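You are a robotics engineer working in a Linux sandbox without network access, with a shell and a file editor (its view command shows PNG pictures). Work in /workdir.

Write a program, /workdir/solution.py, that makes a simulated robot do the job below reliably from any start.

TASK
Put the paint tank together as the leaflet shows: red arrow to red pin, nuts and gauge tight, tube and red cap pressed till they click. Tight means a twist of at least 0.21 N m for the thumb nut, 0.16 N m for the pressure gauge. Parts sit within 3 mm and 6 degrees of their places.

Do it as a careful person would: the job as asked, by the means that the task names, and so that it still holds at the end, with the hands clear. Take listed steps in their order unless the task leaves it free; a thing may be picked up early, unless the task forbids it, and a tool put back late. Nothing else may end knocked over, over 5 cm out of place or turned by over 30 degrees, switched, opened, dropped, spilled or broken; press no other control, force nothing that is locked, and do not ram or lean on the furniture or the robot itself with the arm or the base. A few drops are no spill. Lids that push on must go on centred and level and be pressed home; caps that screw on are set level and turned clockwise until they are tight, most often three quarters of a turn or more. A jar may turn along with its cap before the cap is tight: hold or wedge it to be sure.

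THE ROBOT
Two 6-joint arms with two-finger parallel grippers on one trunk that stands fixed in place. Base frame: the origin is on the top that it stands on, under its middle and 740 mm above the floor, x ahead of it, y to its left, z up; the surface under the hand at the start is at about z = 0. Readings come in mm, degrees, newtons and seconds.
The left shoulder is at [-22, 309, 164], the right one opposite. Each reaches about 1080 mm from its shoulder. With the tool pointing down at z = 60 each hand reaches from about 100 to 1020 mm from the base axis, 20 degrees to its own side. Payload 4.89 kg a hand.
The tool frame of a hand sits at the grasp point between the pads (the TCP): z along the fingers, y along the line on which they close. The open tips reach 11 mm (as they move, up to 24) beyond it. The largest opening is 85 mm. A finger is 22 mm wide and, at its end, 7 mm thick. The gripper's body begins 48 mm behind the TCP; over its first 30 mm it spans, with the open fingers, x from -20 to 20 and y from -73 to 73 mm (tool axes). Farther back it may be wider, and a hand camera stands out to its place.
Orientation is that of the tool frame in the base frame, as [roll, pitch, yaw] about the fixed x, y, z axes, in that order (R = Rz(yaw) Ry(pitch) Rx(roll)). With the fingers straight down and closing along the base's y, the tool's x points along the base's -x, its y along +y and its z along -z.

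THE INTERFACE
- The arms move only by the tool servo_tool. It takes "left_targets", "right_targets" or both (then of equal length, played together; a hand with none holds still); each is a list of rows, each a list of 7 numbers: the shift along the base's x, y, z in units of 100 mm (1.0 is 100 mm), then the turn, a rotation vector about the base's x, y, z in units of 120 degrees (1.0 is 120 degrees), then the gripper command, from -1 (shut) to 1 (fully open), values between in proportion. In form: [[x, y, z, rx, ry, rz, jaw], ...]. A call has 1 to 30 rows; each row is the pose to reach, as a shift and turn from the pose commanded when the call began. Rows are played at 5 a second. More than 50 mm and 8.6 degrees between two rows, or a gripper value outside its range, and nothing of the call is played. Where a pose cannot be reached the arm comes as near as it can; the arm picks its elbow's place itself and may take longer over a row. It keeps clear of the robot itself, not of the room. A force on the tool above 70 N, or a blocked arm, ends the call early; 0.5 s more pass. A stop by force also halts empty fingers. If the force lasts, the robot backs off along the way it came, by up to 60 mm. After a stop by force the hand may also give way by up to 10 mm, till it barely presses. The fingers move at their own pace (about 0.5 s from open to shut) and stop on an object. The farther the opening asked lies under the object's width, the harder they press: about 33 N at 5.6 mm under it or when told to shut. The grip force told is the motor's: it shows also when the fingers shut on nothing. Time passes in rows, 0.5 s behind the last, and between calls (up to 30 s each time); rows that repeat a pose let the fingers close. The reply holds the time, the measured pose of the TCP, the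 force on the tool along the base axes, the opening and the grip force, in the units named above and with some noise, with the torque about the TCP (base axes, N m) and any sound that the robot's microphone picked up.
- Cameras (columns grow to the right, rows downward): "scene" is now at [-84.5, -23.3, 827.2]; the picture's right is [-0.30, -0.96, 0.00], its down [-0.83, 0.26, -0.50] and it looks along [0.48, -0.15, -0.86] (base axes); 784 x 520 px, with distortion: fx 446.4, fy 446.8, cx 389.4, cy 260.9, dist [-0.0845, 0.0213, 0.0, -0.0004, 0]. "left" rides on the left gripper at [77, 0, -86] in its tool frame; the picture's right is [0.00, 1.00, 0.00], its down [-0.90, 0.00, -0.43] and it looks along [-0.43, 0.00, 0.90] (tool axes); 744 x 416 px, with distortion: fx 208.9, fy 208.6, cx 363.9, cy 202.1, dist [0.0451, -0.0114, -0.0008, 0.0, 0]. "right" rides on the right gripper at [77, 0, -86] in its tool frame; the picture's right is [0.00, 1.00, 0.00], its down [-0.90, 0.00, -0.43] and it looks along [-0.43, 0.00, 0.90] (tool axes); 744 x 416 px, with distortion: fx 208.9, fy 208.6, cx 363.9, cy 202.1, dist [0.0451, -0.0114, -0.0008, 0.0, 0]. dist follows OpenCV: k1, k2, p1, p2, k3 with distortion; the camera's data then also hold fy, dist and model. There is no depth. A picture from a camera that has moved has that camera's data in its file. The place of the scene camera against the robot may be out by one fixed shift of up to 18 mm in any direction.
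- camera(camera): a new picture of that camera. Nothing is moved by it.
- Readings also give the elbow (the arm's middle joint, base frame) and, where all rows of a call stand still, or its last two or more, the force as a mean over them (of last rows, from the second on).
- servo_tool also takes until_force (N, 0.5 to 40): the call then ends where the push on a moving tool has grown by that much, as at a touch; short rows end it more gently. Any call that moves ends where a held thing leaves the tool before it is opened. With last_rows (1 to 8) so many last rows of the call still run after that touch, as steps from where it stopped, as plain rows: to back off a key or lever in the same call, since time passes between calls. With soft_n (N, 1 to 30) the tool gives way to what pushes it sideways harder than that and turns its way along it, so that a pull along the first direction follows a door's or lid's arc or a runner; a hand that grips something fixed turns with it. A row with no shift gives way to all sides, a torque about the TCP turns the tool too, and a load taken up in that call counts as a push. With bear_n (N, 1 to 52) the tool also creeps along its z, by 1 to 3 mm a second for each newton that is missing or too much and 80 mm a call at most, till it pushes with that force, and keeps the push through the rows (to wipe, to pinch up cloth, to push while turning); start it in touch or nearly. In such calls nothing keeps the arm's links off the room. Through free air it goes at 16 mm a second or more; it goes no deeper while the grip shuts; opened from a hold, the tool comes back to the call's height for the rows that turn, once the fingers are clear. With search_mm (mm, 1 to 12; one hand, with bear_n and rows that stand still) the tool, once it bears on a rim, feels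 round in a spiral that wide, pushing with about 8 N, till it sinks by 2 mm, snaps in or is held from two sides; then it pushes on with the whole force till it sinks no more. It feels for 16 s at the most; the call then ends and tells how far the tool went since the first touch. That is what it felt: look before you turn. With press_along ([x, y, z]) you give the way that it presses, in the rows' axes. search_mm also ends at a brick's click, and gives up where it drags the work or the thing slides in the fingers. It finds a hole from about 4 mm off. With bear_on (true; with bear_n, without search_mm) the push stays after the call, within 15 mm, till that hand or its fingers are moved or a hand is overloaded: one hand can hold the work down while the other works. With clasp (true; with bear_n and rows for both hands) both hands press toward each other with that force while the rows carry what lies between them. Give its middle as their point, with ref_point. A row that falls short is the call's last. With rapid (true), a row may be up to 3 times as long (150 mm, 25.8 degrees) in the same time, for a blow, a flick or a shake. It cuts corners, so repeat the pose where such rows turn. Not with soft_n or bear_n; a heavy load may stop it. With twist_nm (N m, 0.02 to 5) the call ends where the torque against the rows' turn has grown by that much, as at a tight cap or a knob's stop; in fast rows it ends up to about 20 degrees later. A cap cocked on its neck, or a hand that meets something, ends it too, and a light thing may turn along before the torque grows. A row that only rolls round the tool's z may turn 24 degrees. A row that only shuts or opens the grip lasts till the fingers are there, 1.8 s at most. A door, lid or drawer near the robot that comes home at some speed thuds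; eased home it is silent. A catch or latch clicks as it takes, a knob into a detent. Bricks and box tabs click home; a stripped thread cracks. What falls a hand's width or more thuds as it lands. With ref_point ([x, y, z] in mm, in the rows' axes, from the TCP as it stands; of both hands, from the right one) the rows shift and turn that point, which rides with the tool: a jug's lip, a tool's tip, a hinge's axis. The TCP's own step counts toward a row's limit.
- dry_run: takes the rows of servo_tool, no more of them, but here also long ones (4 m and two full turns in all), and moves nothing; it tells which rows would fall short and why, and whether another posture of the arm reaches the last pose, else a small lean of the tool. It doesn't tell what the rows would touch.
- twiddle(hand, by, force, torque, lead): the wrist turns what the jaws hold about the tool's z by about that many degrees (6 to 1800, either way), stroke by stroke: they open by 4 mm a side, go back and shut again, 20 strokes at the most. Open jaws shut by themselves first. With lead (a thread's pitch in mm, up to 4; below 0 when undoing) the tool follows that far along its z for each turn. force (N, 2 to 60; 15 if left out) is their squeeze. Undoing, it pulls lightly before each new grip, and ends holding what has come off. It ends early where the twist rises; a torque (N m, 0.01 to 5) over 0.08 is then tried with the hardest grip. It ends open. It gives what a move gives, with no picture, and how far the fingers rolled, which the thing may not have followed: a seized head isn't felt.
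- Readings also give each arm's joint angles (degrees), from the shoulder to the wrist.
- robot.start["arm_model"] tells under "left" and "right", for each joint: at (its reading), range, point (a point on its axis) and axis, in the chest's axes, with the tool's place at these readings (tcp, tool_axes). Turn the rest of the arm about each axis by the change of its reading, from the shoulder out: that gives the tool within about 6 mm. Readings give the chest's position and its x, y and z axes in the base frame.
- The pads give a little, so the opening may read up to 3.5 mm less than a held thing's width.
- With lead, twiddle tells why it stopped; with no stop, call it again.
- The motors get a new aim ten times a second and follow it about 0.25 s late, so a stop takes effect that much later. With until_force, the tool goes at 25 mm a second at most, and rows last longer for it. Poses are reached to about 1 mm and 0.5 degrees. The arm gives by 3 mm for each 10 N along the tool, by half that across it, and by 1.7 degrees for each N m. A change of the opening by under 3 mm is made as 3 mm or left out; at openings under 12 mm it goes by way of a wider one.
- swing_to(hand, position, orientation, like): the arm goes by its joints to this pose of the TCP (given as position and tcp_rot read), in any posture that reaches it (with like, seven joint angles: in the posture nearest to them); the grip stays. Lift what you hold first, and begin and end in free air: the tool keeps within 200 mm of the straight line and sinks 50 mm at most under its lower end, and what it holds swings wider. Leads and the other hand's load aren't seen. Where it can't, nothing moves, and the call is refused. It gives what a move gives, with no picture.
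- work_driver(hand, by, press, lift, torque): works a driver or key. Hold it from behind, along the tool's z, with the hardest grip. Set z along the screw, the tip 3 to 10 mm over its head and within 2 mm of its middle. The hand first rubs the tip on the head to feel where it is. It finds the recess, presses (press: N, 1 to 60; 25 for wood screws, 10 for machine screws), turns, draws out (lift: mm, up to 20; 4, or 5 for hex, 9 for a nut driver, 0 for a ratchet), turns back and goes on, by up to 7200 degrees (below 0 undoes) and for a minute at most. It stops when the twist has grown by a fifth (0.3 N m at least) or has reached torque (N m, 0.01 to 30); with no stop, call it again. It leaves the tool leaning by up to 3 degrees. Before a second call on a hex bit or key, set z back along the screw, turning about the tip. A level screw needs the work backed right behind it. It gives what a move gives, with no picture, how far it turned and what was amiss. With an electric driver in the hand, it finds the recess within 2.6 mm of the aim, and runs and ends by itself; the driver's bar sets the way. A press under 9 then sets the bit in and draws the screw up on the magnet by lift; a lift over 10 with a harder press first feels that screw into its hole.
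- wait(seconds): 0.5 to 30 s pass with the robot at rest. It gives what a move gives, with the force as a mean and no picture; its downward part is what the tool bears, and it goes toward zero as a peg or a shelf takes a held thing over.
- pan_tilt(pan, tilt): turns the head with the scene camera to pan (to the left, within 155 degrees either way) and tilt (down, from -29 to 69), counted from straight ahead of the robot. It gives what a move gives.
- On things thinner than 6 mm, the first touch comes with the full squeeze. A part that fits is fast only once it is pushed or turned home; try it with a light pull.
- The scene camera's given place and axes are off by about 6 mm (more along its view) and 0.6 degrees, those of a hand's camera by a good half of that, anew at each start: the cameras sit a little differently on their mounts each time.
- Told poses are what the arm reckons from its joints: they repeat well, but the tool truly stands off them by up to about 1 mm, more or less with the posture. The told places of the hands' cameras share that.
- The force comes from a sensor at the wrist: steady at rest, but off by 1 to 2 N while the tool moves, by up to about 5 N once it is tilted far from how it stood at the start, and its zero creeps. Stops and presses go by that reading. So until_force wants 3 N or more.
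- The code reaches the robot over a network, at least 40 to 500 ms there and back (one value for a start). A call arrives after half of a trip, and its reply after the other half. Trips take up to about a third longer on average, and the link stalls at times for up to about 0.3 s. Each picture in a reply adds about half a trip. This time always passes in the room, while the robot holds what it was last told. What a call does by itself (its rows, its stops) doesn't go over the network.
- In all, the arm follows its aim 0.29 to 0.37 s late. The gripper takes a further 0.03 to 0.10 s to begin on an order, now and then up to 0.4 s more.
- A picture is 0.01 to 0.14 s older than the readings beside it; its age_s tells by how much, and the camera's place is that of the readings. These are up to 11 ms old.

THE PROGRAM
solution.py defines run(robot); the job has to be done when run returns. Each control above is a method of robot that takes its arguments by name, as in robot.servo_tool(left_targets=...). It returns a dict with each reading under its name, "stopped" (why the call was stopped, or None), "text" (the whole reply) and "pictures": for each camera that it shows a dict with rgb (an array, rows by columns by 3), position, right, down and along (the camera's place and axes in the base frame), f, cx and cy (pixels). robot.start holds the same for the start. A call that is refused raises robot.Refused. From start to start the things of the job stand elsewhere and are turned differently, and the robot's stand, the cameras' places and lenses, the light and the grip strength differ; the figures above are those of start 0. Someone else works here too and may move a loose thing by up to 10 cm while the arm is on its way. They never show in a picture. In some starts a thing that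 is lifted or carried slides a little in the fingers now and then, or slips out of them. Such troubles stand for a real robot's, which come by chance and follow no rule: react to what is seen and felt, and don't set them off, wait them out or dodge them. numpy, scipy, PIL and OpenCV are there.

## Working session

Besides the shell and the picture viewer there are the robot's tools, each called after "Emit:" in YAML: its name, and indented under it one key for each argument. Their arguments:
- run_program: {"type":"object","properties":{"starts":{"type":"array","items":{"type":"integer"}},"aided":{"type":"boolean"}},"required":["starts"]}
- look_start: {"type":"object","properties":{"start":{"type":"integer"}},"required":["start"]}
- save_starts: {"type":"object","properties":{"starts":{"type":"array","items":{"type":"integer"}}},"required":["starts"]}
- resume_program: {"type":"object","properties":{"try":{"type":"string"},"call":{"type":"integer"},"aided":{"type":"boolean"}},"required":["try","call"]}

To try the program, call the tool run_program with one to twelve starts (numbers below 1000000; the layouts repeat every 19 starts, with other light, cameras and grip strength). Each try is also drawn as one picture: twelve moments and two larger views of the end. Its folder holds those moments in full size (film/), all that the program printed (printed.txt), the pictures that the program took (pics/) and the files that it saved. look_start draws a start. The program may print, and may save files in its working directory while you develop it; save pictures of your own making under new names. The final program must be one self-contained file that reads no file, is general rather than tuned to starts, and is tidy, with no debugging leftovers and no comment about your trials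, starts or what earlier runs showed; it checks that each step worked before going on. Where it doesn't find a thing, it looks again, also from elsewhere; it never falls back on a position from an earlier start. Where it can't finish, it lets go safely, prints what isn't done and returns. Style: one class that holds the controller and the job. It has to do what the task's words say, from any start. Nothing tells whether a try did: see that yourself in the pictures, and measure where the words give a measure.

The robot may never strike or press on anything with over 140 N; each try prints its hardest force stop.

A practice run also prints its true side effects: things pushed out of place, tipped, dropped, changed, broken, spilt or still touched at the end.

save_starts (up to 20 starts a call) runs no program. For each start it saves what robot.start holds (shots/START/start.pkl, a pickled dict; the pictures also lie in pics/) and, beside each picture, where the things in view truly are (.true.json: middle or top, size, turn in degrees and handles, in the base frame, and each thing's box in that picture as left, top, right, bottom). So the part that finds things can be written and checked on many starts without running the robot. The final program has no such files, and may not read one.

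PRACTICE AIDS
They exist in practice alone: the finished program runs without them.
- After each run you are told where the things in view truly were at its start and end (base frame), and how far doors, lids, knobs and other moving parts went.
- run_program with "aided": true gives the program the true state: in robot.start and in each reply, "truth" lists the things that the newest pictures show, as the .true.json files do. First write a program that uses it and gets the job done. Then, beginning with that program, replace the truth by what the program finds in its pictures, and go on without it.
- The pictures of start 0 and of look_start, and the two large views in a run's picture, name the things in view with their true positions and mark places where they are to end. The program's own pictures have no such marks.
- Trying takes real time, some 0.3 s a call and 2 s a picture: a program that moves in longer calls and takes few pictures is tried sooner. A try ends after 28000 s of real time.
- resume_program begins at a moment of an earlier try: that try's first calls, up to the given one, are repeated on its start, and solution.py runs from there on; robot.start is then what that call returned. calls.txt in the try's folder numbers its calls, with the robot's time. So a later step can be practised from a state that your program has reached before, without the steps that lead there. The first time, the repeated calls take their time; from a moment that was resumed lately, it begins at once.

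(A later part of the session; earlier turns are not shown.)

```bash
cd /workdir && ls && wc -l src/*.py && cat mk.sh && cat src/0_head.py
```

```text
__pycache__
all.txt
brief.py
core.py
dev.py
devlog.py
ed.py
fake.py
final_033.py
fit0.py
lg.sh
lib.py
mk.sh
mont.py
off.py
pics
pp.py
runs
shots
smoke.py
solution.py
src
src_033
src_ctx4
src_ctx6
src_ctx7
src_ctx8
src_ctx9
src_old
start0
t_aloft.py
t_arm.py
t_bias.py
t_bind.py
t_bundle.py
t_c10.py
t_c8.py
t_c9.py
t_cal.py
t_dims.py
t_dims2.py
t_fall.py
t_gas.py
t_grasp.py
t_hang.py
t_hard.py
t_holds.py
t_leaf.py
t_left.py
t_liner.py
t_prof.py
t_room.py
t_scan.py
t_seek.py
t_self.py
t_self2.py
t_self3.py
t_slide.py
t_tip.py
t_tipped.py
t_tube.py
tail_aloft.py
tail_dev.py
tail_drop.py
tail_fall.py
tail_probe.py
tail_push.py
tail_quick.py
tail_slide.py
tail_survey.py
tail_x.py
tankmoves.py
tl.py
tr.py
  274 src/0_head.py
  320 src/1_motion.py
   78 src/2_view.py
  157 src/3_match.py
  326 src/4_survey.py
  279 src/5_handle.py
  208 src/6_job.py
    4 src/9_run.py
 1646 total
#!/bin/bash
# builds core.py (importable) and solution.py; an optional dev tail replaces the entry point
cd /workdir; cat src/[0-8]_*.py > core.py
if [ -n "$1" ]; then cat core.py $1 > solution.py; else cat core.py src/9_run.py > solution.py; fi
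python3 -m py_compile solution.py
"""Puts the paint tank together: liner, gasket, cover, four nuts, gauge, tube, red cap.

Lengths are in mm, angles in degrees and forces in N. A pose is a point and a rotation
matrix in the base frame.
"""

from collections import namedtuple
from types import SimpleNamespace

import cv2
import numpy as np
from scipy.ndimage import map_coordinates, maximum_filter
from scipy.optimize import least_squares
from scipy.signal import fftconvolve
from scipy.spatial import KDTree
from scipy.spatial.transform import Rotation

HANDS = ("left", "right")
UP = np.array([0.0, 0.0, 1.0])
LEVEL = np.zeros(2)

# The arm: link lengths, sideways offsets, and the joint ranges less a reserve.
UPPER_ARM, FOREARM, WRIST, HAND = 425.0, 392.0, 100.0, 242.0
SHOULDER_OFFSET, ELBOW_OFFSET, WRIST_OFFSET = 138.0, 7.0, 134.0
JOINT_LOW = np.array([-165.0, -90.0, 14.0, -60.0, 15.0, -168.0])
JOINT_HIGH = np.array([165.0, 107.0, 160.0, 268.0, 165.0, 168.0])
# How far the robot itself keeps the hand from each of the arm's first links.
OWN_RESERVE = (38, 17, 24, 4, 8)
OPEN = 85.0
HOVER, SEAT_HOVER = 48.0, 25.0
# The further room that a path leaves round things; where there is less, the arm goes slowly.
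BERTH = 20.0

# The tank and its cover. Heights are those of the assembled tank.
FLANGE_RADIUS, FLANGE_Z = 92.0, 112.0
BORE_RADIUS, COLLAR_Z = 54.5, 118.0
BOLT_CIRCLE, STUD_Z, PIN_Z = 79.0, 141.0, 132.0
STUD_ANGLES = (45.0, 225.0, 135.0, 315.0)
COVER_Z = 120.0
PLATE, BOSS, PORT, STEM = 5.0, 26.0, 28.0, 40.0
FITTING_CIRCLE, ARROW_CIRCLE = 47.1, 60.5
BLOCK_PITCH, ROD_RADIUS = 70.0, 3.5
LEAFLET_WIDTH, LEAFLET_DEPTH, LEAFLET_HEIGHT, BACK_WALL = 420.0, 184.0, 265.0, 185.0

# What shows of a thing: circles and, where a foot is given, outlines of upright cylinders.
# The sign is 1 where the channel is higher outside, -1 where inside, 0 where it may be either.
Ring = namedtuple("Ring", "radius top sign channel foot out angle sides",
                  defaults=(0, "light", None, 0.0, 0.0, 0))
RINGS = {
    "tank": [Ring(FLANGE_RADIUS, FLANGE_Z), Ring(BORE_RADIUS + 1, COLLAR_Z)],
    "liner": [Ring(53.7, 102, -1), Ring(50.9, 102, 1)],
    "gasket": [Ring(70, 8, 1, foot=0), Ring(58, 0, -1, foot=8)],
    "cover": [Ring(FLANGE_RADIUS, PLATE, -1)],
    "nut": [Ring(13.7, 16, 1, foot=5), Ring(4.3, 16, 1)],
    "gauge": [Ring(18.1, 37.3, -1), Ring(21, 37.3, 1, foot=20)],
    "tube": [Ring(9, 136, -1, "warm", 122)],
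    "cap": [Ring(14, 20, -1, "red", 0)],
}
# The same in more detail, for measuring. Angles count from the pin or the arrow.
DETAILS = {
    **RINGS,
    "tank": [Ring(FLANGE_RADIUS, FLANGE_Z), Ring(BORE_RADIUS, COLLAR_Z, 1),
             Ring(2.5, PIN_Z, -1, "red", FLANGE_Z, BOLT_CIRCLE)],
    "cover": [Ring(FLANGE_RADIUS, PLATE), Ring(4, BOSS, 1), Ring(12.2, BOSS),
              Ring(5.2, PLATE + 0.5, -1, "red", out=ARROW_CIRCLE, sides=3),
              Ring(5, PORT, 1, out=FITTING_CIRCLE, angle=90),
              Ring(12.5, BOSS, 1, foot=PLATE + 0.5, out=FITTING_CIRCLE, angle=-90),
              *[Ring(4.1, PLATE, 1, out=BOLT_CIRCLE, angle=a) for a in (0, *STUD_ANGLES)]],
}
# The radii and heights at which the red pin and the red arrow show.
MARKS = {"tank": (BOLT_CIRCLE, np.linspace(FLANGE_Z, PIN_Z, 6)),
         "cover": (ARROW_CIRCLE + np.linspace(-5, 5, 5), PLATE)}
# For a part that has fallen: what shows of it from any side, the blob that it makes from afar,
# the score that this needs, and the tilts at which the part may come to rest.
Fallen = namedtuple("Fallen", "rings blob least tilts")
FALLEN = {
    "liner": Fallen(DETAILS["liner"], RINGS["liner"], 0.2, (0, 12)),
    "gasket": Fallen(DETAILS["gasket"], RINGS["gasket"], 0.35, (0, 12)),
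    "cover": Fallen(DETAILS["cover"], RINGS["cover"], 0.35, (0, 12)),
    "nut": Fallen([*RINGS["nut"], Ring(7, 5, -1, "warm", 0)], [Ring(12, 12, -1, "dark")], 0.5,
                  (0, 37, 90, 180)),
    "gauge": Fallen([*RINGS["gauge"], Ring(4.5, 14, -1, "warm", 0)], [Ring(19, 20, -1, "dark")],
                    0.45, (0, 49, 90, 180)),
    "tube": Fallen([Ring(9, 140, -1, "warm", 122), Ring(ROD_RADIUS, 120, foot=0)],
                   [Ring(9, 9, -1, "warm")], 0.5, (88,)),
    "cap": Fallen([*RINGS["cap"], Ring(4, 0, 1)], [Ring(13, 14, -1, "red")], 0.55, (0, 90, 180)),
}
# The score that a sighting needs, and the height at which a thing's foot waits.
LEAST_SCORE = {"tank": 0.62, "liner": 0.34, "gasket": 0.7, "cover": 0.72, "nut": 0.8,
               "gauge": 0.5, "tube": 0.8, "cap": 0.8}
REST = {"gauge": 30.0, "tube": 4.0}
# The room that things take, as upright cylinders: way out, angle, radius, foot, top.
BULK = {
    "tank": [(0, 0, 76, 0, 12), (0, 0, 58, 0, COLLAR_Z), (0, 0, FLANGE_RADIUS, 102, FLANGE_Z),
             (BOLT_CIRCLE, 0, 4, FLANGE_Z, PIN_Z),
             *[(BOLT_CIRCLE, a, 4, FLANGE_Z, STUD_Z) for a in STUD_ANGLES]],
    "liner": [(0, 0, 54, 0, 102)],
    "gasket": [(0, 0, 70, 0, 8)],
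    "cover": [(0, 0, FLANGE_RADIUS, 0, PLATE), (0, 0, 12, 0, BOSS),
              (FITTING_CIRCLE, 90, 9, 0, PORT), (FITTING_CIRCLE, -90, 14, 0, 30),
              (FITTING_CIRCLE, -90, 5, 0, STEM), (69, -90, 8, 0, 24)],
    "nut": [(0, 0, 7, 0, 5), (0, 0, 14, 5, 16)],
    "gauge": [(0, 0, 4, 0, 20), (0, 0, 21, 20, 37)],
    "tube": [(0, 0, 4, 0, 120), (0, 0, 9, 120, 146)],
    "cap": [(0, 0, 14, 0, 20)],
    "block": [*[(out, 0, 28, 0, 40) for out in (-37, -18, 0, 18, 37)],
              *[(58, angle, 11, 0, 40) for angle in (18, -18, 162, -162)]],
}
# Where the pads hold a part (above its foot, out from its axis, beyond the TCP), the opening
# on the way to it, the width that the fingers then read, and how far the tool may lean.
Grip = namedtuple("Grip", "height out depth opening width lean")
GRIPS = {
    "liner": Grip(95, 51.8, 18, 26, 5, 0),
    "gasket": Grip(4, 64, 22, 30, 11.6, 70),
    "cover": Grip(16, 0, 16.5, 44, 24, 10),
    "nut": Grip(10, 0, 17.5, 44, 27.6, 70),
    "gauge": Grip(28, 0, 13, 53, 41.6, 60),
    "tube": Grip(130, 0, 13, 36, 18, 60),
    "cap": Grip(12, 0, 17, 44, 28, 70),
}
# Heights of a part's foot on the tank: where it would meet a rim if it missed, under which it is
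# surely in, how far it is lowered, where it then rests, and where it is once it is home.
Seat = namedtuple("Seat", "rim entered lowest rest home")
SEATS = {
    "liner": Seat(STUD_Z, 100, 20, 12.5, 12.5),
    "gasket": Seat(STUD_Z, 122, 113, FLANGE_Z, FLANGE_Z),
    "cover": Seat(STUD_Z, 126, 115, COVER_Z, COVER_Z),
    "nut": Seat(STUD_Z, 137, 129, 133, 125.5),
    "gauge": Seat(COVER_Z + PORT, 145.5, 139, 143, 138.5),
    "tube": Seat(COVER_Z + BOSS, 120, 32, 26, 24.5),
    "cap": Seat(COVER_Z + STEM, 155, 146, 149.5, 148),
}
WIDE, SMALL = ("liner", "gasket", "cover"), ("nut", "gauge", "cap")
# How far each value of a part's pose may be off what is expected, in the fingers or in its seat.
PLAY = {"liner": (2, 2, 3, 0, 2, 2), "gasket": (7, 7, 4, 0, 4, 4), "cover": (2, 2, 3, 2, 2, 2)}
# How far the liner swings toward the fingers as they open.
LINER_SWING = 1.5
# How far from the tank's axis a push from inside begins, and where it meets the centred liner.
PUSH_START, LINER_WALL = 37.0, 47.3
# The leaflet's steps: a part, the radius and angle of its spot on the tank, and what is done to
# it there. One tight nut alone would lever the cover up, so all four are run down first.
Step = namedtuple("Step", "kind spot finish")
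STEPS = [*[Step(kind, (0, 0), "settle") for kind in WIDE],
         *[Step("nut", (BOLT_CIRCLE, angle), "run_down") for angle in STUD_ANGLES],
         *[Step("nut", (BOLT_CIRCLE, angle), "tighten") for angle in STUD_ANGLES[::-1]],
         Step("gauge", (FITTING_CIRCLE, 90), "tighten"), Step("tube", (0, 0), "press"),
         Step("cap", (FITTING_CIRCLE, -90), "press")]
# The pitch of a part's thread, and the twist in N m that it is turned to.
THREADS = {"nut": (1.25, 0.3), "gauge": (1.5, 0.22)}
# How far the tank may be towed to make room for the arm, and how far the hand gives meanwhile.
TOW, GIVE = 36.0, 5.0
# The merit under which a hold would take the robot into something.
NO_ROOM = -45
ATTEMPTS = 9


def spin(axis, degrees):
    """The rotation matrix of a turn about one of the base's axes."""
    return Rotation.from_euler(axis, degrees, degrees=True).as_matrix()


def tool_axes(yaw, lean=0.0):
    """Fingers down, camera behind them as seen along yaw, fingers leaning that way by lean."""
    return spin("z", yaw) @ spin("y", -lean) @ np.diag([-1.0, 1.0, -1.0])


def turn_between(first, second):
    """The rotation vector that takes one orientation to another."""
    return Rotation.from_matrix(second @ np.swapaxes(first, -1, -2)).as_rotvec(degrees=True)


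def polar(radius, degrees, z=0.0):
    """Points given by radius, angle and height."""
    a = np.radians(degrees)
    return np.stack(np.broadcast_arrays(radius * np.cos(a), radius * np.sin(a), z), -1)


def bearing(vector):
    """The direction of a vector as seen from above."""
    return float(np.degrees(np.arctan2(vector[1], vector[0])))


def apart(a, b):
    """The distance between two points as seen from above."""
    return float(np.hypot(a[0] - b[0], a[1] - b[1]))


def wrap(degrees):
    """The same angle between -180 and 180."""
    return (degrees + 180.0) % 360.0 - 180.0


def tip_reach(opening):
    """How far the fingertips stand beyond the TCP at an opening."""
    return float(np.interp(opening, [0, 28, 50, 70, OPEN], [24.3, 24.2, 21.4, 16.5, 11.0]))


def stance(pose):
    """The axes of a thing whose pose is x, y, z, yaw and a tilt about x and y."""
    return Rotation.from_rotvec([*pose[4:6], 0], degrees=True).as_matrix() @ spin("z", pose[3])


def tilt_of(axis):
    """The tilt about x and y that takes the upright to a direction."""
    return polar(np.degrees(np.arctan2(np.hypot(*axis[:2]), axis[2])), bearing(axis) + 90)[:2]


def on_side(kind, pose):
    """Whether a part with a pose lies on its side; a wide one merely leans."""
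    return kind not in WIDE and 25 < np.hypot(*pose[4:]) < 150


def tool_pose(hold, place, yaw, tilt=LEVEL):
    """The pose of the tool that has a hold on a part which stands at a place."""
    turn = stance([*place, yaw, *tilt])
    return place + turn @ hold[0], turn @ hold[1]


class Thing:
    """A thing with the middle of its foot at a place; once fitted it has a spot on the tank."""

    def __init__(self, kind, place, yaw=0.0, tilt=LEVEL, spot=None):
        self.kind, self.spot = kind, spot
        self.place, self.yaw, self.tilt = np.array(place, float), yaw, tilt
        self.bulk, self.rings = BULK.get(kind, ()), DETAILS.get(kind)

    @property
    def pose(self):
        return np.r_[self.place, self.yaw, self.tilt]

    @pose.setter
    def pose(self, pose):
        self.place, self.yaw, self.tilt = np.array(pose[:3]), pose[3], np.array(pose[4:])

    @property
    def tipped(self):
        """The angle by which it has tipped over; 0 if it stands or merely leans."""
        angle = np.hypot(*self.tilt)
        return angle * (angle > 25 and self.kind not in WIDE)

    @property
    def aloft(self):
        """Whether it is a wide part that lies loose on the tank or leans against it."""
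        return self.kind in WIDE and self.spot is None and self.place[2] > 20

    @property
    def ground(self):
        """The point under a part's grip on the surface that bears it."""
        grip = self.place + GRIPS[self.kind].height * stance(self.pose)[:, 2]
        return np.r_[grip[:2], self.columns()[:, 3].min()]

    def columns(self):
        """Upright cylinders that hold the thing as it lies: x, y, radius, foot, top."""
        axes, rows = stance(self.pose), []
        cos, sin = abs(axes[2, 2]), np.hypot(*axes[:2, 2])
        for out, angle, radius, foot, top in self.bulk:
            count = 1 + int((top - foot) * sin / 12)
            half = (top - foot) / count / 2
            rise = half * cos + radius * sin
            middles = polar(out, angle, foot + half * np.arange(1, 2 * count, 2))
            rows += [(x, y, radius + half * sin, z - rise, z + rise)
                     for x, y, z in self.place + middles @ axes.T]
        return np.array(rows)


def lying(kind, ground, tilt, yaw=0.0):
    """The pose of a part that rests with a tilt on a surface, its grip over a point of that."""
    return np.r_[ground - Thing(kind, (0, 0, 0), tilt=tilt).ground, yaw, tilt]


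class Setback(Exception):
    """A step did not work out; it may at another attempt."""
```

```bash
cd /workdir && cat src/5_handle.py
```

```text
    # ------------------------------------------------------------------ handling a part

    @staticmethod
    def holds(item):
        """The ways to hold a part, each with what it costs.

        A hold is the tool's pose in the part's frame, and whether it comes along its own axis.
        """
        kind, grip = item.kind, GRIPS[item.kind]
        up = spin("x", -item.tipped) @ UP
        height = (item.place - item.ground)[2] + grip.height * up[2] if item.tipped else grip.height
        yaws = (90, -90) if grip.out or kind == "cover" or item.tipped else (90,)
        leans = [*range(-grip.lean, grip.lean + 1, 5), *(-120, -90, 90, 120) * bool(item.tipped)]
        ways = [(yaw, lean) for lean in leans for yaw in yaws]
        hemmed_in = item.aloft or (kind in REST and not item.tipped)
        for yaw, lean in [(-90, 130)] if item.tipped > 150 else ways:
            axes = spin("y", 3 * (kind == "liner")) @ tool_axes(yaw, lean)
            corner = np.abs(up @ axes) @ (11, 0, tip_reach(grip.width) - grip.depth)
            point = (grip.out, 0, grip.height) - grip.depth * axes[:, 2]
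            flat = abs(lean) > 60
            point += up * max(corner + (5 if flat and kind in SMALL else 2) - height, 0)
            cost = 0.06 * abs(lean) + 0.05 * max(lean, 0) + 2 * flat
            cost += 3 * (kind == "tube" and lean < -15)
            if up @ axes[:, 2] < -0.3:
                yield cost, (point, axes, False)
                if abs(lean) > 15 and not hemmed_in:
                    yield cost + 0.2, (point, axes, True)

    def approach(self, item, hold, pose, stops, opening):
        """The merit of the best way to hold a part that has a pose, and the part's yaw for it.

        The stops are distances along the way there.
        """
        yaw = bearing(pose[4:]) if on_side(item.kind, pose) else pose[3]
        free = item.kind != "cover" and not on_side(item.kind, pose)
        for changes in (np.arange(0, 360, 4.0), np.arange(-3.0, 4.0)) if free else [np.zeros(1)]:
            turns = stance([*pose[:3], yaw, *pose[4:]]) @ spin("z", changes[:, None])
            points, axes = pose[:3] + turns @ hold[0], turns @ hold[1]
            way = -axes[:, :, 2] if hold[2] else UP
            postures = np.vstack([self.solve(points + stop * way, axes) for stop in stops])
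            room = self.clearance(postures, opening, item).reshape(len(stops), -1).min(0)
            roll = postures[:len(changes), 5]
            merit = np.interp(room, (-999, 0, 6, 25), (-2500, 0, 6.3, 7.25))
            merit -= 40 * np.maximum(np.abs(axes[:, 2, 1]) - 0.25, 0)
            merit -= 0.003 * np.nan_to_num(np.abs(roll) + 0.3 * np.abs(roll - self.posture()[5]))
            for shunned in self.shunned:
                merit -= 2.5 * (np.linalg.norm(turn_between(shunned, axes), axis=1) < 25)
            yaw += changes[np.argmax(merit)]
        return merit.max(), yaw

    def seat_approach(self, item, hold, spot):
        """The same for a part's seat, which lies at a radius and an angle on the tank."""
        seat = SEATS[item.kind]
        low = {"liner": 40, "gasket": 128}.get(item.kind, max(seat.rest + 8, seat.lowest))
        pose = np.r_[self.on_tank(spot, low), self.tank.yaw, LEVEL]
        return self.approach(item, (*hold[:2], False), pose, (0, seat.rim + SEAT_HOVER - low),
                             GRIPS[item.kind].opening)

    def choose_hold(self, item, spot):
        """The hold that suits both where a part lies and where it goes: merit, hold and yaw."""
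        best = -np.inf, None, None
        for cost, hold in sorted(self.holds(item), key=lambda option: option[0]):
            if best[0] > 7 - cost:
                break
            merit, yaw = self.approach(item, hold, item.pose, (0, HOVER / 2, HOVER),
                                       GRIPS[item.kind].opening)
            if merit - cost > best[0]:
                at_seat = self.seat_approach(item, hold, spot)[0]
                # A part that has tipped over may as well be set down and taken anew.
                merit = min(merit, max(at_seat, 0) if item.tipped else at_seat)
            if merit - cost > best[0]:
                best = merit - cost, hold, yaw
        return best

    def grasp(self, item, spot):
        """Shuts the fingers on a part, after a last look at it from close by."""
        self.set_fingers(GRIPS[item.kind].opening)
        for _ in range(3):
            planned = item.place
            merit, hold, yaw = self.choose_hold(item, spot)
            if merit < NO_ROOM:
                raise Setback(f"the hand has no room at the {item.kind}")
            point, axes = tool_pose(hold, item.place, yaw, item.tilt)
            way = -axes[:, 2] if hold[2] else UP
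            self.travel(point + HOVER * way, axes)
            self.way_out = way
            if not self.locate(item, [self.look()], 40):
                raise Setback(f"the {item.kind} is not where it was")
            if apart(item.place, planned) < 4:
                break
        if item.kind != "cover":
            item.yaw = bearing(item.tilt) if on_side(item.kind, item.pose) else yaw
        self.reach(item, *tool_pose(hold, item.place, item.yaw, item.tilt))
        self.set_fingers(0)
        if not self.grips(item):
            raise Setback(f"the fingers missed the {item.kind}")

    def pick(self, item, spot):
        """Takes up a part."""
        self.grasp(item, spot)
        self.things.remove(item)
        self.held, tipped = item, item.tipped
        self.source = self.clearing if item.aloft else item.ground
        if item.kind in WIDE:
            self.clearing = self.source
        self.note_hold(item.pose)
        self.regard(self.look(), [item.pose], PLAY.get(item.kind, (3, 3, 0, 0, 0, 0)))
        self.rise()
        if item.kind in WIDE:
            self.check_slide(self.look())
        if tipped and self.seat_approach(item, self.hold, spot)[0] < 0:
            self.put_back()
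            raise Setback(f"the {item.kind} has to be taken anew")

    def reach(self, item, point, axes):
        """Goes from the hover to a pose at a part, gently."""
        self.move(point + (HOVER - 10) * self.way_out, axes, step=8)
        arrived = self.move(point, axes, step=5, until_force=8)
        if not arrived and "blocked" not in self.reply["stopped"]:
            arrived = self.move(point, axes, step=2, until_force=8)
        if not arrived or np.linalg.norm(self.pose()[0] - point) > 2.5:
            raise Setback(f"the hand doesn't get to the {item.kind}")

    def note_hold(self, pose):
        """Notes where the tool is on the held part, which has a pose."""
        (point, axes), grip, own = self.pose(), GRIPS[self.held.kind], stance(pose)
        offset = point - pose[:3]
        if not grip.out:
            offset -= axes[:, 1] * ((offset - grip.height * own[:, 2]) @ axes[:, 1])
        self.hold = offset @ own, own.T @ axes

    def held_pose(self):
        """The pose of the held part, by the tool's pose and the hold."""
        point, axes = self.pose()
        own = axes @ self.hold[1].T
        tilt = tilt_of(own[:, 2])
        yaw = bearing(stance([0, 0, 0, 0, *tilt]).T @ own[:, 0])
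        self.held.pose = np.r_[point - own @ self.hold[0], yaw, tilt]
        return self.held.pose

    def regard(self, view, guesses, slack):
        """Measures how the part sits in the fingers."""
        pose = self.measure(self.held, [view], guesses, slack)
        if pose is not None:
            self.note_hold(pose)
        self.held_pose()

    def check_slide(self, view):
        """Measures how far the part has slid down in the fingers, if it is large enough to tell."""
        pose = self.held_pose()
        if self.held.kind not in SMALL:
            self.regard(view, [pose - (0, 0, slide, 0, 0, 0) for slide in (0, 4, 8, 12)],
                        PLAY.get(self.held.kind, (0, 0, 3, 0, 0, 0)))

    def check_tip(self, view):
        """Measures how the tube hangs, by where its tip shows against the bare cover."""
        tip = self.held_pose()[:3]
        sight = tip - view.origin
        if np.hypot(*sight[:2]) < 45:
            return
        bare = self.on_tank((45, 180), COVER_Z + PLATE)
        self.travel(self.pose()[0] + bare + sight * 65 / sight[2] - tip, self.heading)
        view = self.look()
        self.check_slide(view)
        pose = self.held_pose()
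        head = pose[:3] + GRIPS["tube"].height * stance(pose)[:, 2]
        steps = np.arange(-15, 15, 0.3)
        tips = pose[:3] + np.stack(np.meshgrid(steps, steps, [0.0]), -1).reshape(-1, 1, 3)

        def step_up(angles, shares):
            outward = polar(1, bearing(-sight) + np.array(angles))
            middles = tips + np.array(shares)[:, None] * (head - tips)
            outer, inner = (self.sample(view.light, self.project(view, middles + r * outward))
                            for r in (ROD_RADIUS + 1.3, ROD_RADIUS - 1.3))
            return (outer - inner).mean(1)

        end = step_up((-30, 0, 30), (0, 0, 0))
        flanks = [step_up([side] * 3, (0.05, 0.15, 0.3)) for side in (-90, 90)]
        score = np.min([end, *flanks], 0).clip(0) * np.sum([end, *flanks], 0)
        tip = tips[np.argmax(score), 0]
        if score.max() > 0.06:
            self.note_hold(np.r_[tip, pose[3], tilt_of(head - tip)])

    def sight_tank(self, axes):
        """Finds the tank from where the held part doesn't hide it; best with the tool as given."""
        near = np.copysign(1, (self.tank.place - self.pose()[0])[:2] @ axes[:2, 1])
        sides = [(40, y * side, z) for y, z in ((190, 150), (210, 230)) for side in (near, -near)]
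        ahead = [] if self.held.kind in WIDE else [(46, 0, 182), (46, 0, 240), (90, 0, 300)]
        poses = [(self.tank.place + COVER_Z * UP - turn @ axes @ offset, turn @ axes)
                 for turn in spin("z", np.c_[[0, 30, -30, 60, -60, 90, -90]])
                 for offset in ahead + sides]
        points, frames = map(np.array, zip(*poses))
        for i in np.flatnonzero(self.clearance(self.solve(points, frames)) > 5)[:5]:
            self.travel(points[i], frames[i])
            view = self.look()
            self.check_slide(view)
            if self.follow_tank([view], 130):
                return view
        raise Setback("the tank is not to be seen")

    def bring(self, spot):
        """Carries the held part over its seat, measured afresh; gives the part's yaw there."""
        item = self.held
        for _ in range(3):
            planned = self.on_tank(spot, 0)
            merit, yaw = self.seat_approach(item, self.hold, spot)
            if merit < NO_ROOM:
                raise Setback(f"the hand has no room at the {item.kind}'s seat")
            view = self.sight_tank(tool_pose(self.hold, planned, yaw)[1])
            if apart(planned, self.on_tank(spot, 0)) < 6:
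                break
        yaw = self.tank.yaw if item.kind == "cover" else yaw
        if item.kind == "tube":
            self.check_tip(view)
        above = self.on_tank(spot, SEATS[item.kind].rim + SEAT_HOVER)
        self.travel(*tool_pose(self.hold, above, yaw))
        return yaw

    def insert(self, spot, yaw):
        """Lowers the held part into its seat, and tries close by where it meets the rim."""
        kind, seat = self.held.kind, SEATS[self.held.kind]
        aim = self.on_tank(spot, 0) - polar(LINER_SWING * (kind == "liner"), yaw)
        first = self.chance.uniform(0, 60)
        for nudge in [np.zeros(3), *polar(1.1, first + np.arange(0, 360, 60)),
                      *polar(2.2, first + np.arange(30, 360, 60))]:
            if kind not in SMALL:
                self.check_slide(self.look())
            point, axes = tool_pose(self.hold, aim + nudge + UP * (seat.rim + 4), yaw)
            self.move(point, axes, step=5, until_force=4)
            point, axes = tool_pose(self.hold, aim + nudge + UP * seat.lowest, yaw)
            point[2] = max(point[2], COLLAR_Z + 2 + np.abs(axes[2]) @ (11, 7, tip_reach(0)))
            self.move(point, axes, step=2, until_force=4)
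            if self.feel_in(seat) if kind in SMALL else self.held_pose()[2] < seat.entered:
                return
            self.shift(UP * max(seat.rim + 6 - self.held_pose()[2], 6), step=12)
        raise Setback(f"the {kind} doesn't go into its seat")

    def feel_in(self, seat):
        """Feels a small part into its seat; true if that then holds it from both sides."""
        still = np.zeros((5, 3))
        self.play(still, still, bear_n=6, press_along=[0, 0, -1])
        if self.held_pose()[2] > seat.entered:
            self.play(still, still, bear_n=6, press_along=[0, 0, -1], search_mm=3.5)
        if self.snapped:
            return True
        across, pushes = self.pose()[1][:, 1], []
        for step in (1.5 * UP, 1.8 * across, -3.6 * across, 1.8 * across):
            self.shift(step)
            pushes.append(self.reading("ft_force") @ across)
        return pushes[2] - pushes[1] > 5

    def release(self):
        """Lets go of the held part and lifts the hand off it."""
        item, self.held = self.held, None
        self.things.append(item)
        self.set_fingers(GRIPS[item.kind].opening)
        self.rise()

    def put_back(self):
        """Sets the held part down where it was taken from, or else where a wide part has been."""
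        item = self.held
        if not item:
            return
        upright = [(6 * (self.source[2] > 20), self.source, LEVEL), (3, self.clearing, LEVEL)]
        sideways = [(15, self.clearing, polar(90, heading)[:2]) for heading in range(0, 360, 20)]
        options = upright * (item.kind != "tube") + sideways * (item.kind not in WIDE)
        best, yaw, hold = -np.inf, item.yaw, (*self.hold[:2], False)
        for cost, ground, tilt in options:
            item.pose = lying(item.kind, ground, tilt, yaw)
            merit, turn = self.approach(item, hold, item.pose, (0, HOVER), self.width())
            if item.tipped and merit - cost > best:
                merit = min(merit, self.choose_hold(item, self.steps[0].spot)[0])
            if merit - cost > best:
                best, (point, axes) = merit - cost, tool_pose(self.hold, item.place, turn, tilt)
        self.travel(point + HOVER * UP, axes)
        self.move(point, axes, step=3, until_force=4)
        self.held_pose()
        self.release()
```

```bash
cd /workdir && cat src/6_job.py src/9_run.py
```

```text
    # ------------------------------------------------------------------ the steps

    def inspect(self, item, reach, opening):
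        """Looks at a fitted part from straight above and gives its pose.

        The hand is left over it so that it can come down to a reach above the part's foot.
        """
        hold = (UP * reach, tool_axes(90), False)
        for _ in range(3):
            yaw = self.approach(item, hold, item.pose, (0, HOVER), opening)[1]
            self.travel(*tool_pose(hold, item.place + HOVER * UP, yaw))
            view = self.look()
            self.follow_tank([view])
            pose = self.seated(item, [view])
            if pose is not None:
                return pose
            self.shunned.append(self.heading)
        raise Setback(f"the {item.kind} is not to be seen in its seat")

    def settle(self, item):
        """Makes sure that a wide part lies level in the middle of its seat."""
        spot = item.spot
        for attempt in range(4):
            self.set_fingers(OPEN)
            pose = self.inspect(item, 200 - item.place[2], OPEN)
            top = pose[:3] + item.bulk[0][-1] * stance(pose)[:, 2]
            off, high = apart(top, self.tank.place), pose[2] - SEATS[item.kind].home
            if item.kind == "liner":
                if off < 1.4 + 0.3 * attempt and high < 5:
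                    return
                self.push_inside(bearing(self.tank.place - top), LINER_WALL - PUSH_START,
                                 step=1, until_force=4)
            elif off < 2.5 and high < 2 and np.hypot(*pose[4:]) < 1.6:
                return
            else:
                item.pose, item.spot = pose, None
                self.install(item.kind, spot)
        raise Setback(f"the {item.kind} doesn't lie well in its seat")

    def push_inside(self, toward, stroke, **options):
        """Pushes with the shut fingertips from low inside the tank, about toward a direction."""
        self.set_fingers(0)
        ways = toward + np.repeat([0, 15, -15, 30, -30], 2)
        axes = np.array([tool_axes(way + half, lean)
                         for way, (half, lean) in zip(ways, 5 * ((180, -20), (0, 20)))])
        corners = tip_reach(0) * axes[:, :, 2] + polar(10.3, ways, 3.8)
        points = self.tank.place + polar(PUSH_START, ways, 75) - corners
        room = np.minimum(self.clearance(self.solve(points + 73 * UP, axes), 0),
                          self.clearance(self.solve(points, axes), 0, self.tank))
        best = np.argmax(np.minimum(room, 5))
        self.travel(points[best] + 73 * UP, axes[best])
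        if self.move(points[best], axes[best], step=5, until_force=4):
            self.shift(polar(stroke, ways[best]), **options)
            self.shift(polar(-10, ways[best]), step=5)
        self.rise()

    def hardship(self):
        """How much merit the holds lack, all told, if each waiting part is taken in its turn."""
        things, self.things, lack = self.things, list(self.things), 0.0
        for kind, spot, _ in self.steps:
            for item in self.loose(kind)[:1]:
                lack -= min(self.choose_hold(item, spot)[0], 0)
                self.things.remove(item)
        self.things = things
        return lack

    def make_room(self):
        """Tows the empty tank a little way from the arm, if it bars the arm's way to the parts."""
        here, least, best = self.tank.place, self.hardship() - 4, None
        x, y, radii, _, tops = self.obstacles(self.tank).T
        for way in bearing(here - self.base[self.hand]) + np.array([0, -25, 25, -50, 50]):
            self.tank.place = here + polar(TOW, way)
            gaps = [self.box_gap(np.hypot(x - cx, y - cy) - radii - radius, foot - tops)
                    for cx, cy, radius, foot, _ in self.tank.columns()]
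            lack = self.hardship() if least > 0 and np.min(gaps) > 4 else np.inf
            if lack < least:
                least, best = lack - 2, way
        self.tank.place = here
        if best is not None:
            self.push_inside(best, BORE_RADIUS - PUSH_START + TOW + GIVE, step=3, until_force=35)
            self.tank.place = here + polar(TOW, best)
            if not self.follow_tank(self.looks(self.tank.place, [(45, 0, 260, 0)]), 50):
                raise Setback("the tank is not to be seen")

    def screw(self, item, rounds):
        """Turns a part down its thread in rounds of 900 degrees; true once it is tight."""
        grip, seat, (lead, torque) = GRIPS[item.kind], SEATS[item.kind], THREADS[item.kind]
        reach, tight = grip.height + grip.depth + 2, False
        self.set_fingers(grip.opening)
        place = self.inspect(item, reach, grip.opening)[:3]
        place[2] = np.clip(place[2], seat.home, seat.rest)
        self.reach(item, place + UP * reach, self.pose()[1])
        for _ in range(rounds):
            self.call("twiddle", hand=self.hand, by=900, force=20, torque=torque, lead=lead)
            tight = "rose to the torque" in self.reply["text"]
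            if tight or self.pose()[0][2] < seat.home + reach - 3:
                break
        self.set_fingers(grip.opening)
        self.rise()
        return tight

    def run_down(self, item):
        """Turns a nut down until it is about a turn short of the cover."""
        self.screw(item, 2)
        item.place[2] = SEATS[item.kind].home + 1.5

    def tighten(self, item):
        """Turns a part tight, and makes sure that it is tight at the bottom of its thread."""
        grip, seat = GRIPS[item.kind], SEATS[item.kind]
        if not self.screw(item, 4):
            raise Setback(f"the {item.kind} is not tight")
        pose = self.inspect(item, grip.height + grip.depth, grip.opening)
        if pose[2] > (seat.home + seat.rest) / 2:
            raise Setback(f"the {item.kind} has jammed on its way down")
        item.place[2] = seat.home

    def press(self, item):
        """Presses a part with the shut fingertips until it clicks."""
        reach = item.bulk[-1][-1] + tip_reach(0)
        place = self.inspect(item, reach, 0)[:3]
        if self.snapped:
            return
        self.set_fingers(0)
        self.move(place + UP * (reach + 8), self.pose()[1], step=5, until_force=4)
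        self.shift(-16 * UP, step=2, until_force=4)
        for _ in range(14):
            if self.snapped or self.reading("ft_force")[2] > 55:
                break
            self.shift(-2 * UP)
        self.rise()
        if not self.snapped:
            raise Setback(f"the {item.kind} doesn't click")
        item.place[2] = SEATS[item.kind].home

    def install(self, kind, spot):
        """Fetches a part and sets it into its seat."""
        if not self.held:
            if not self.loose(kind):
                raise Setback(f"no {kind} is to be seen")
            self.pick(max(self.loose(kind), key=lambda item: self.choose_hold(item, spot)[0]), spot)
        item, self.snapped = self.held, False
        item.rings = DETAILS[kind]
        self.insert(spot, self.bring(spot))
        self.release()
        item.spot = spot
        item.pose = np.r_[self.on_tank(spot, SEATS[kind].rest), self.tank.yaw, LEVEL]
        return item

    def do_step(self, kind, spot, finish):
        """One step of the leaflet, from wherever an earlier attempt has left it."""
        there = [item for item in self.fitted(kind) if item.spot == spot]
        getattr(self, finish)(there[0] if there else self.install(kind, spot))

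    def get_clear(self):
        """Takes the hand back from where a setback has left it."""
        if not self.held:
            self.set_fingers(min(self.width() + 12, OPEN))
        self.rise()

    def recover(self, attempt):
        """Gets the hand clear and looks at everything anew, unless it keeps its part a while."""
        self.get_clear()
        if self.held and (self.held.kind not in REST or attempt % 3 == 0):
            self.put_back()
        if self.held:
            return
        kind, views = self.steps[0].kind, self.tour(stray=attempt > 1)
        known = [item.place for item in self.loose(kind) if not item.tipped]
        self.follow_tank(views, 130)
        self.take_stock(views)
        for item in self.loose(kind) if kind in ("nut", "cap") else ():
            if all(apart(item.place, place) > 5 for place in known):
                self.things.remove(item)
        while self.lacks(kind):
            if not (kind in WIDE and self.seek_aloft(kind, views) or self.seek_fallen(kind, views)):
                break

    def attempt_step(self, attempt):
        """An attempt at the step in turn, from a fresh look if it isn't the first."""
        if self.block not in self.things:
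            self.survey(stray=min(attempt / 2, 1))
            self.make_room()
        elif attempt:
            self.recover(attempt)
        self.do_step(*self.steps[0])

    def work(self):
        """Takes the leaflet's steps in their order, then clears the hand away.

        A fit that finds no solution raises a ValueError, which counts as a setback.
        """
        attempt = 0
        while self.steps and attempt < ATTEMPTS:
            try:
                self.attempt_step(attempt)
                self.steps.pop(0)
                attempt, self.shunned = 0, []
            except (Setback, ValueError) as trouble:
                print(f"setback: {trouble}")
                self.shunned.append(self.heading)
                attempt += 1
        if self.steps:
            print("not done:", ", ".join(f"{step.kind} ({step.finish})" for step in self.steps))
        for action in (self.rise, self.put_back, self.park) if self.tank else ():
            try:
                action()
            except Setback as trouble:
                print(f"setback: {trouble}")


def run(robot):
    PaintTankJob(robot).work()
```

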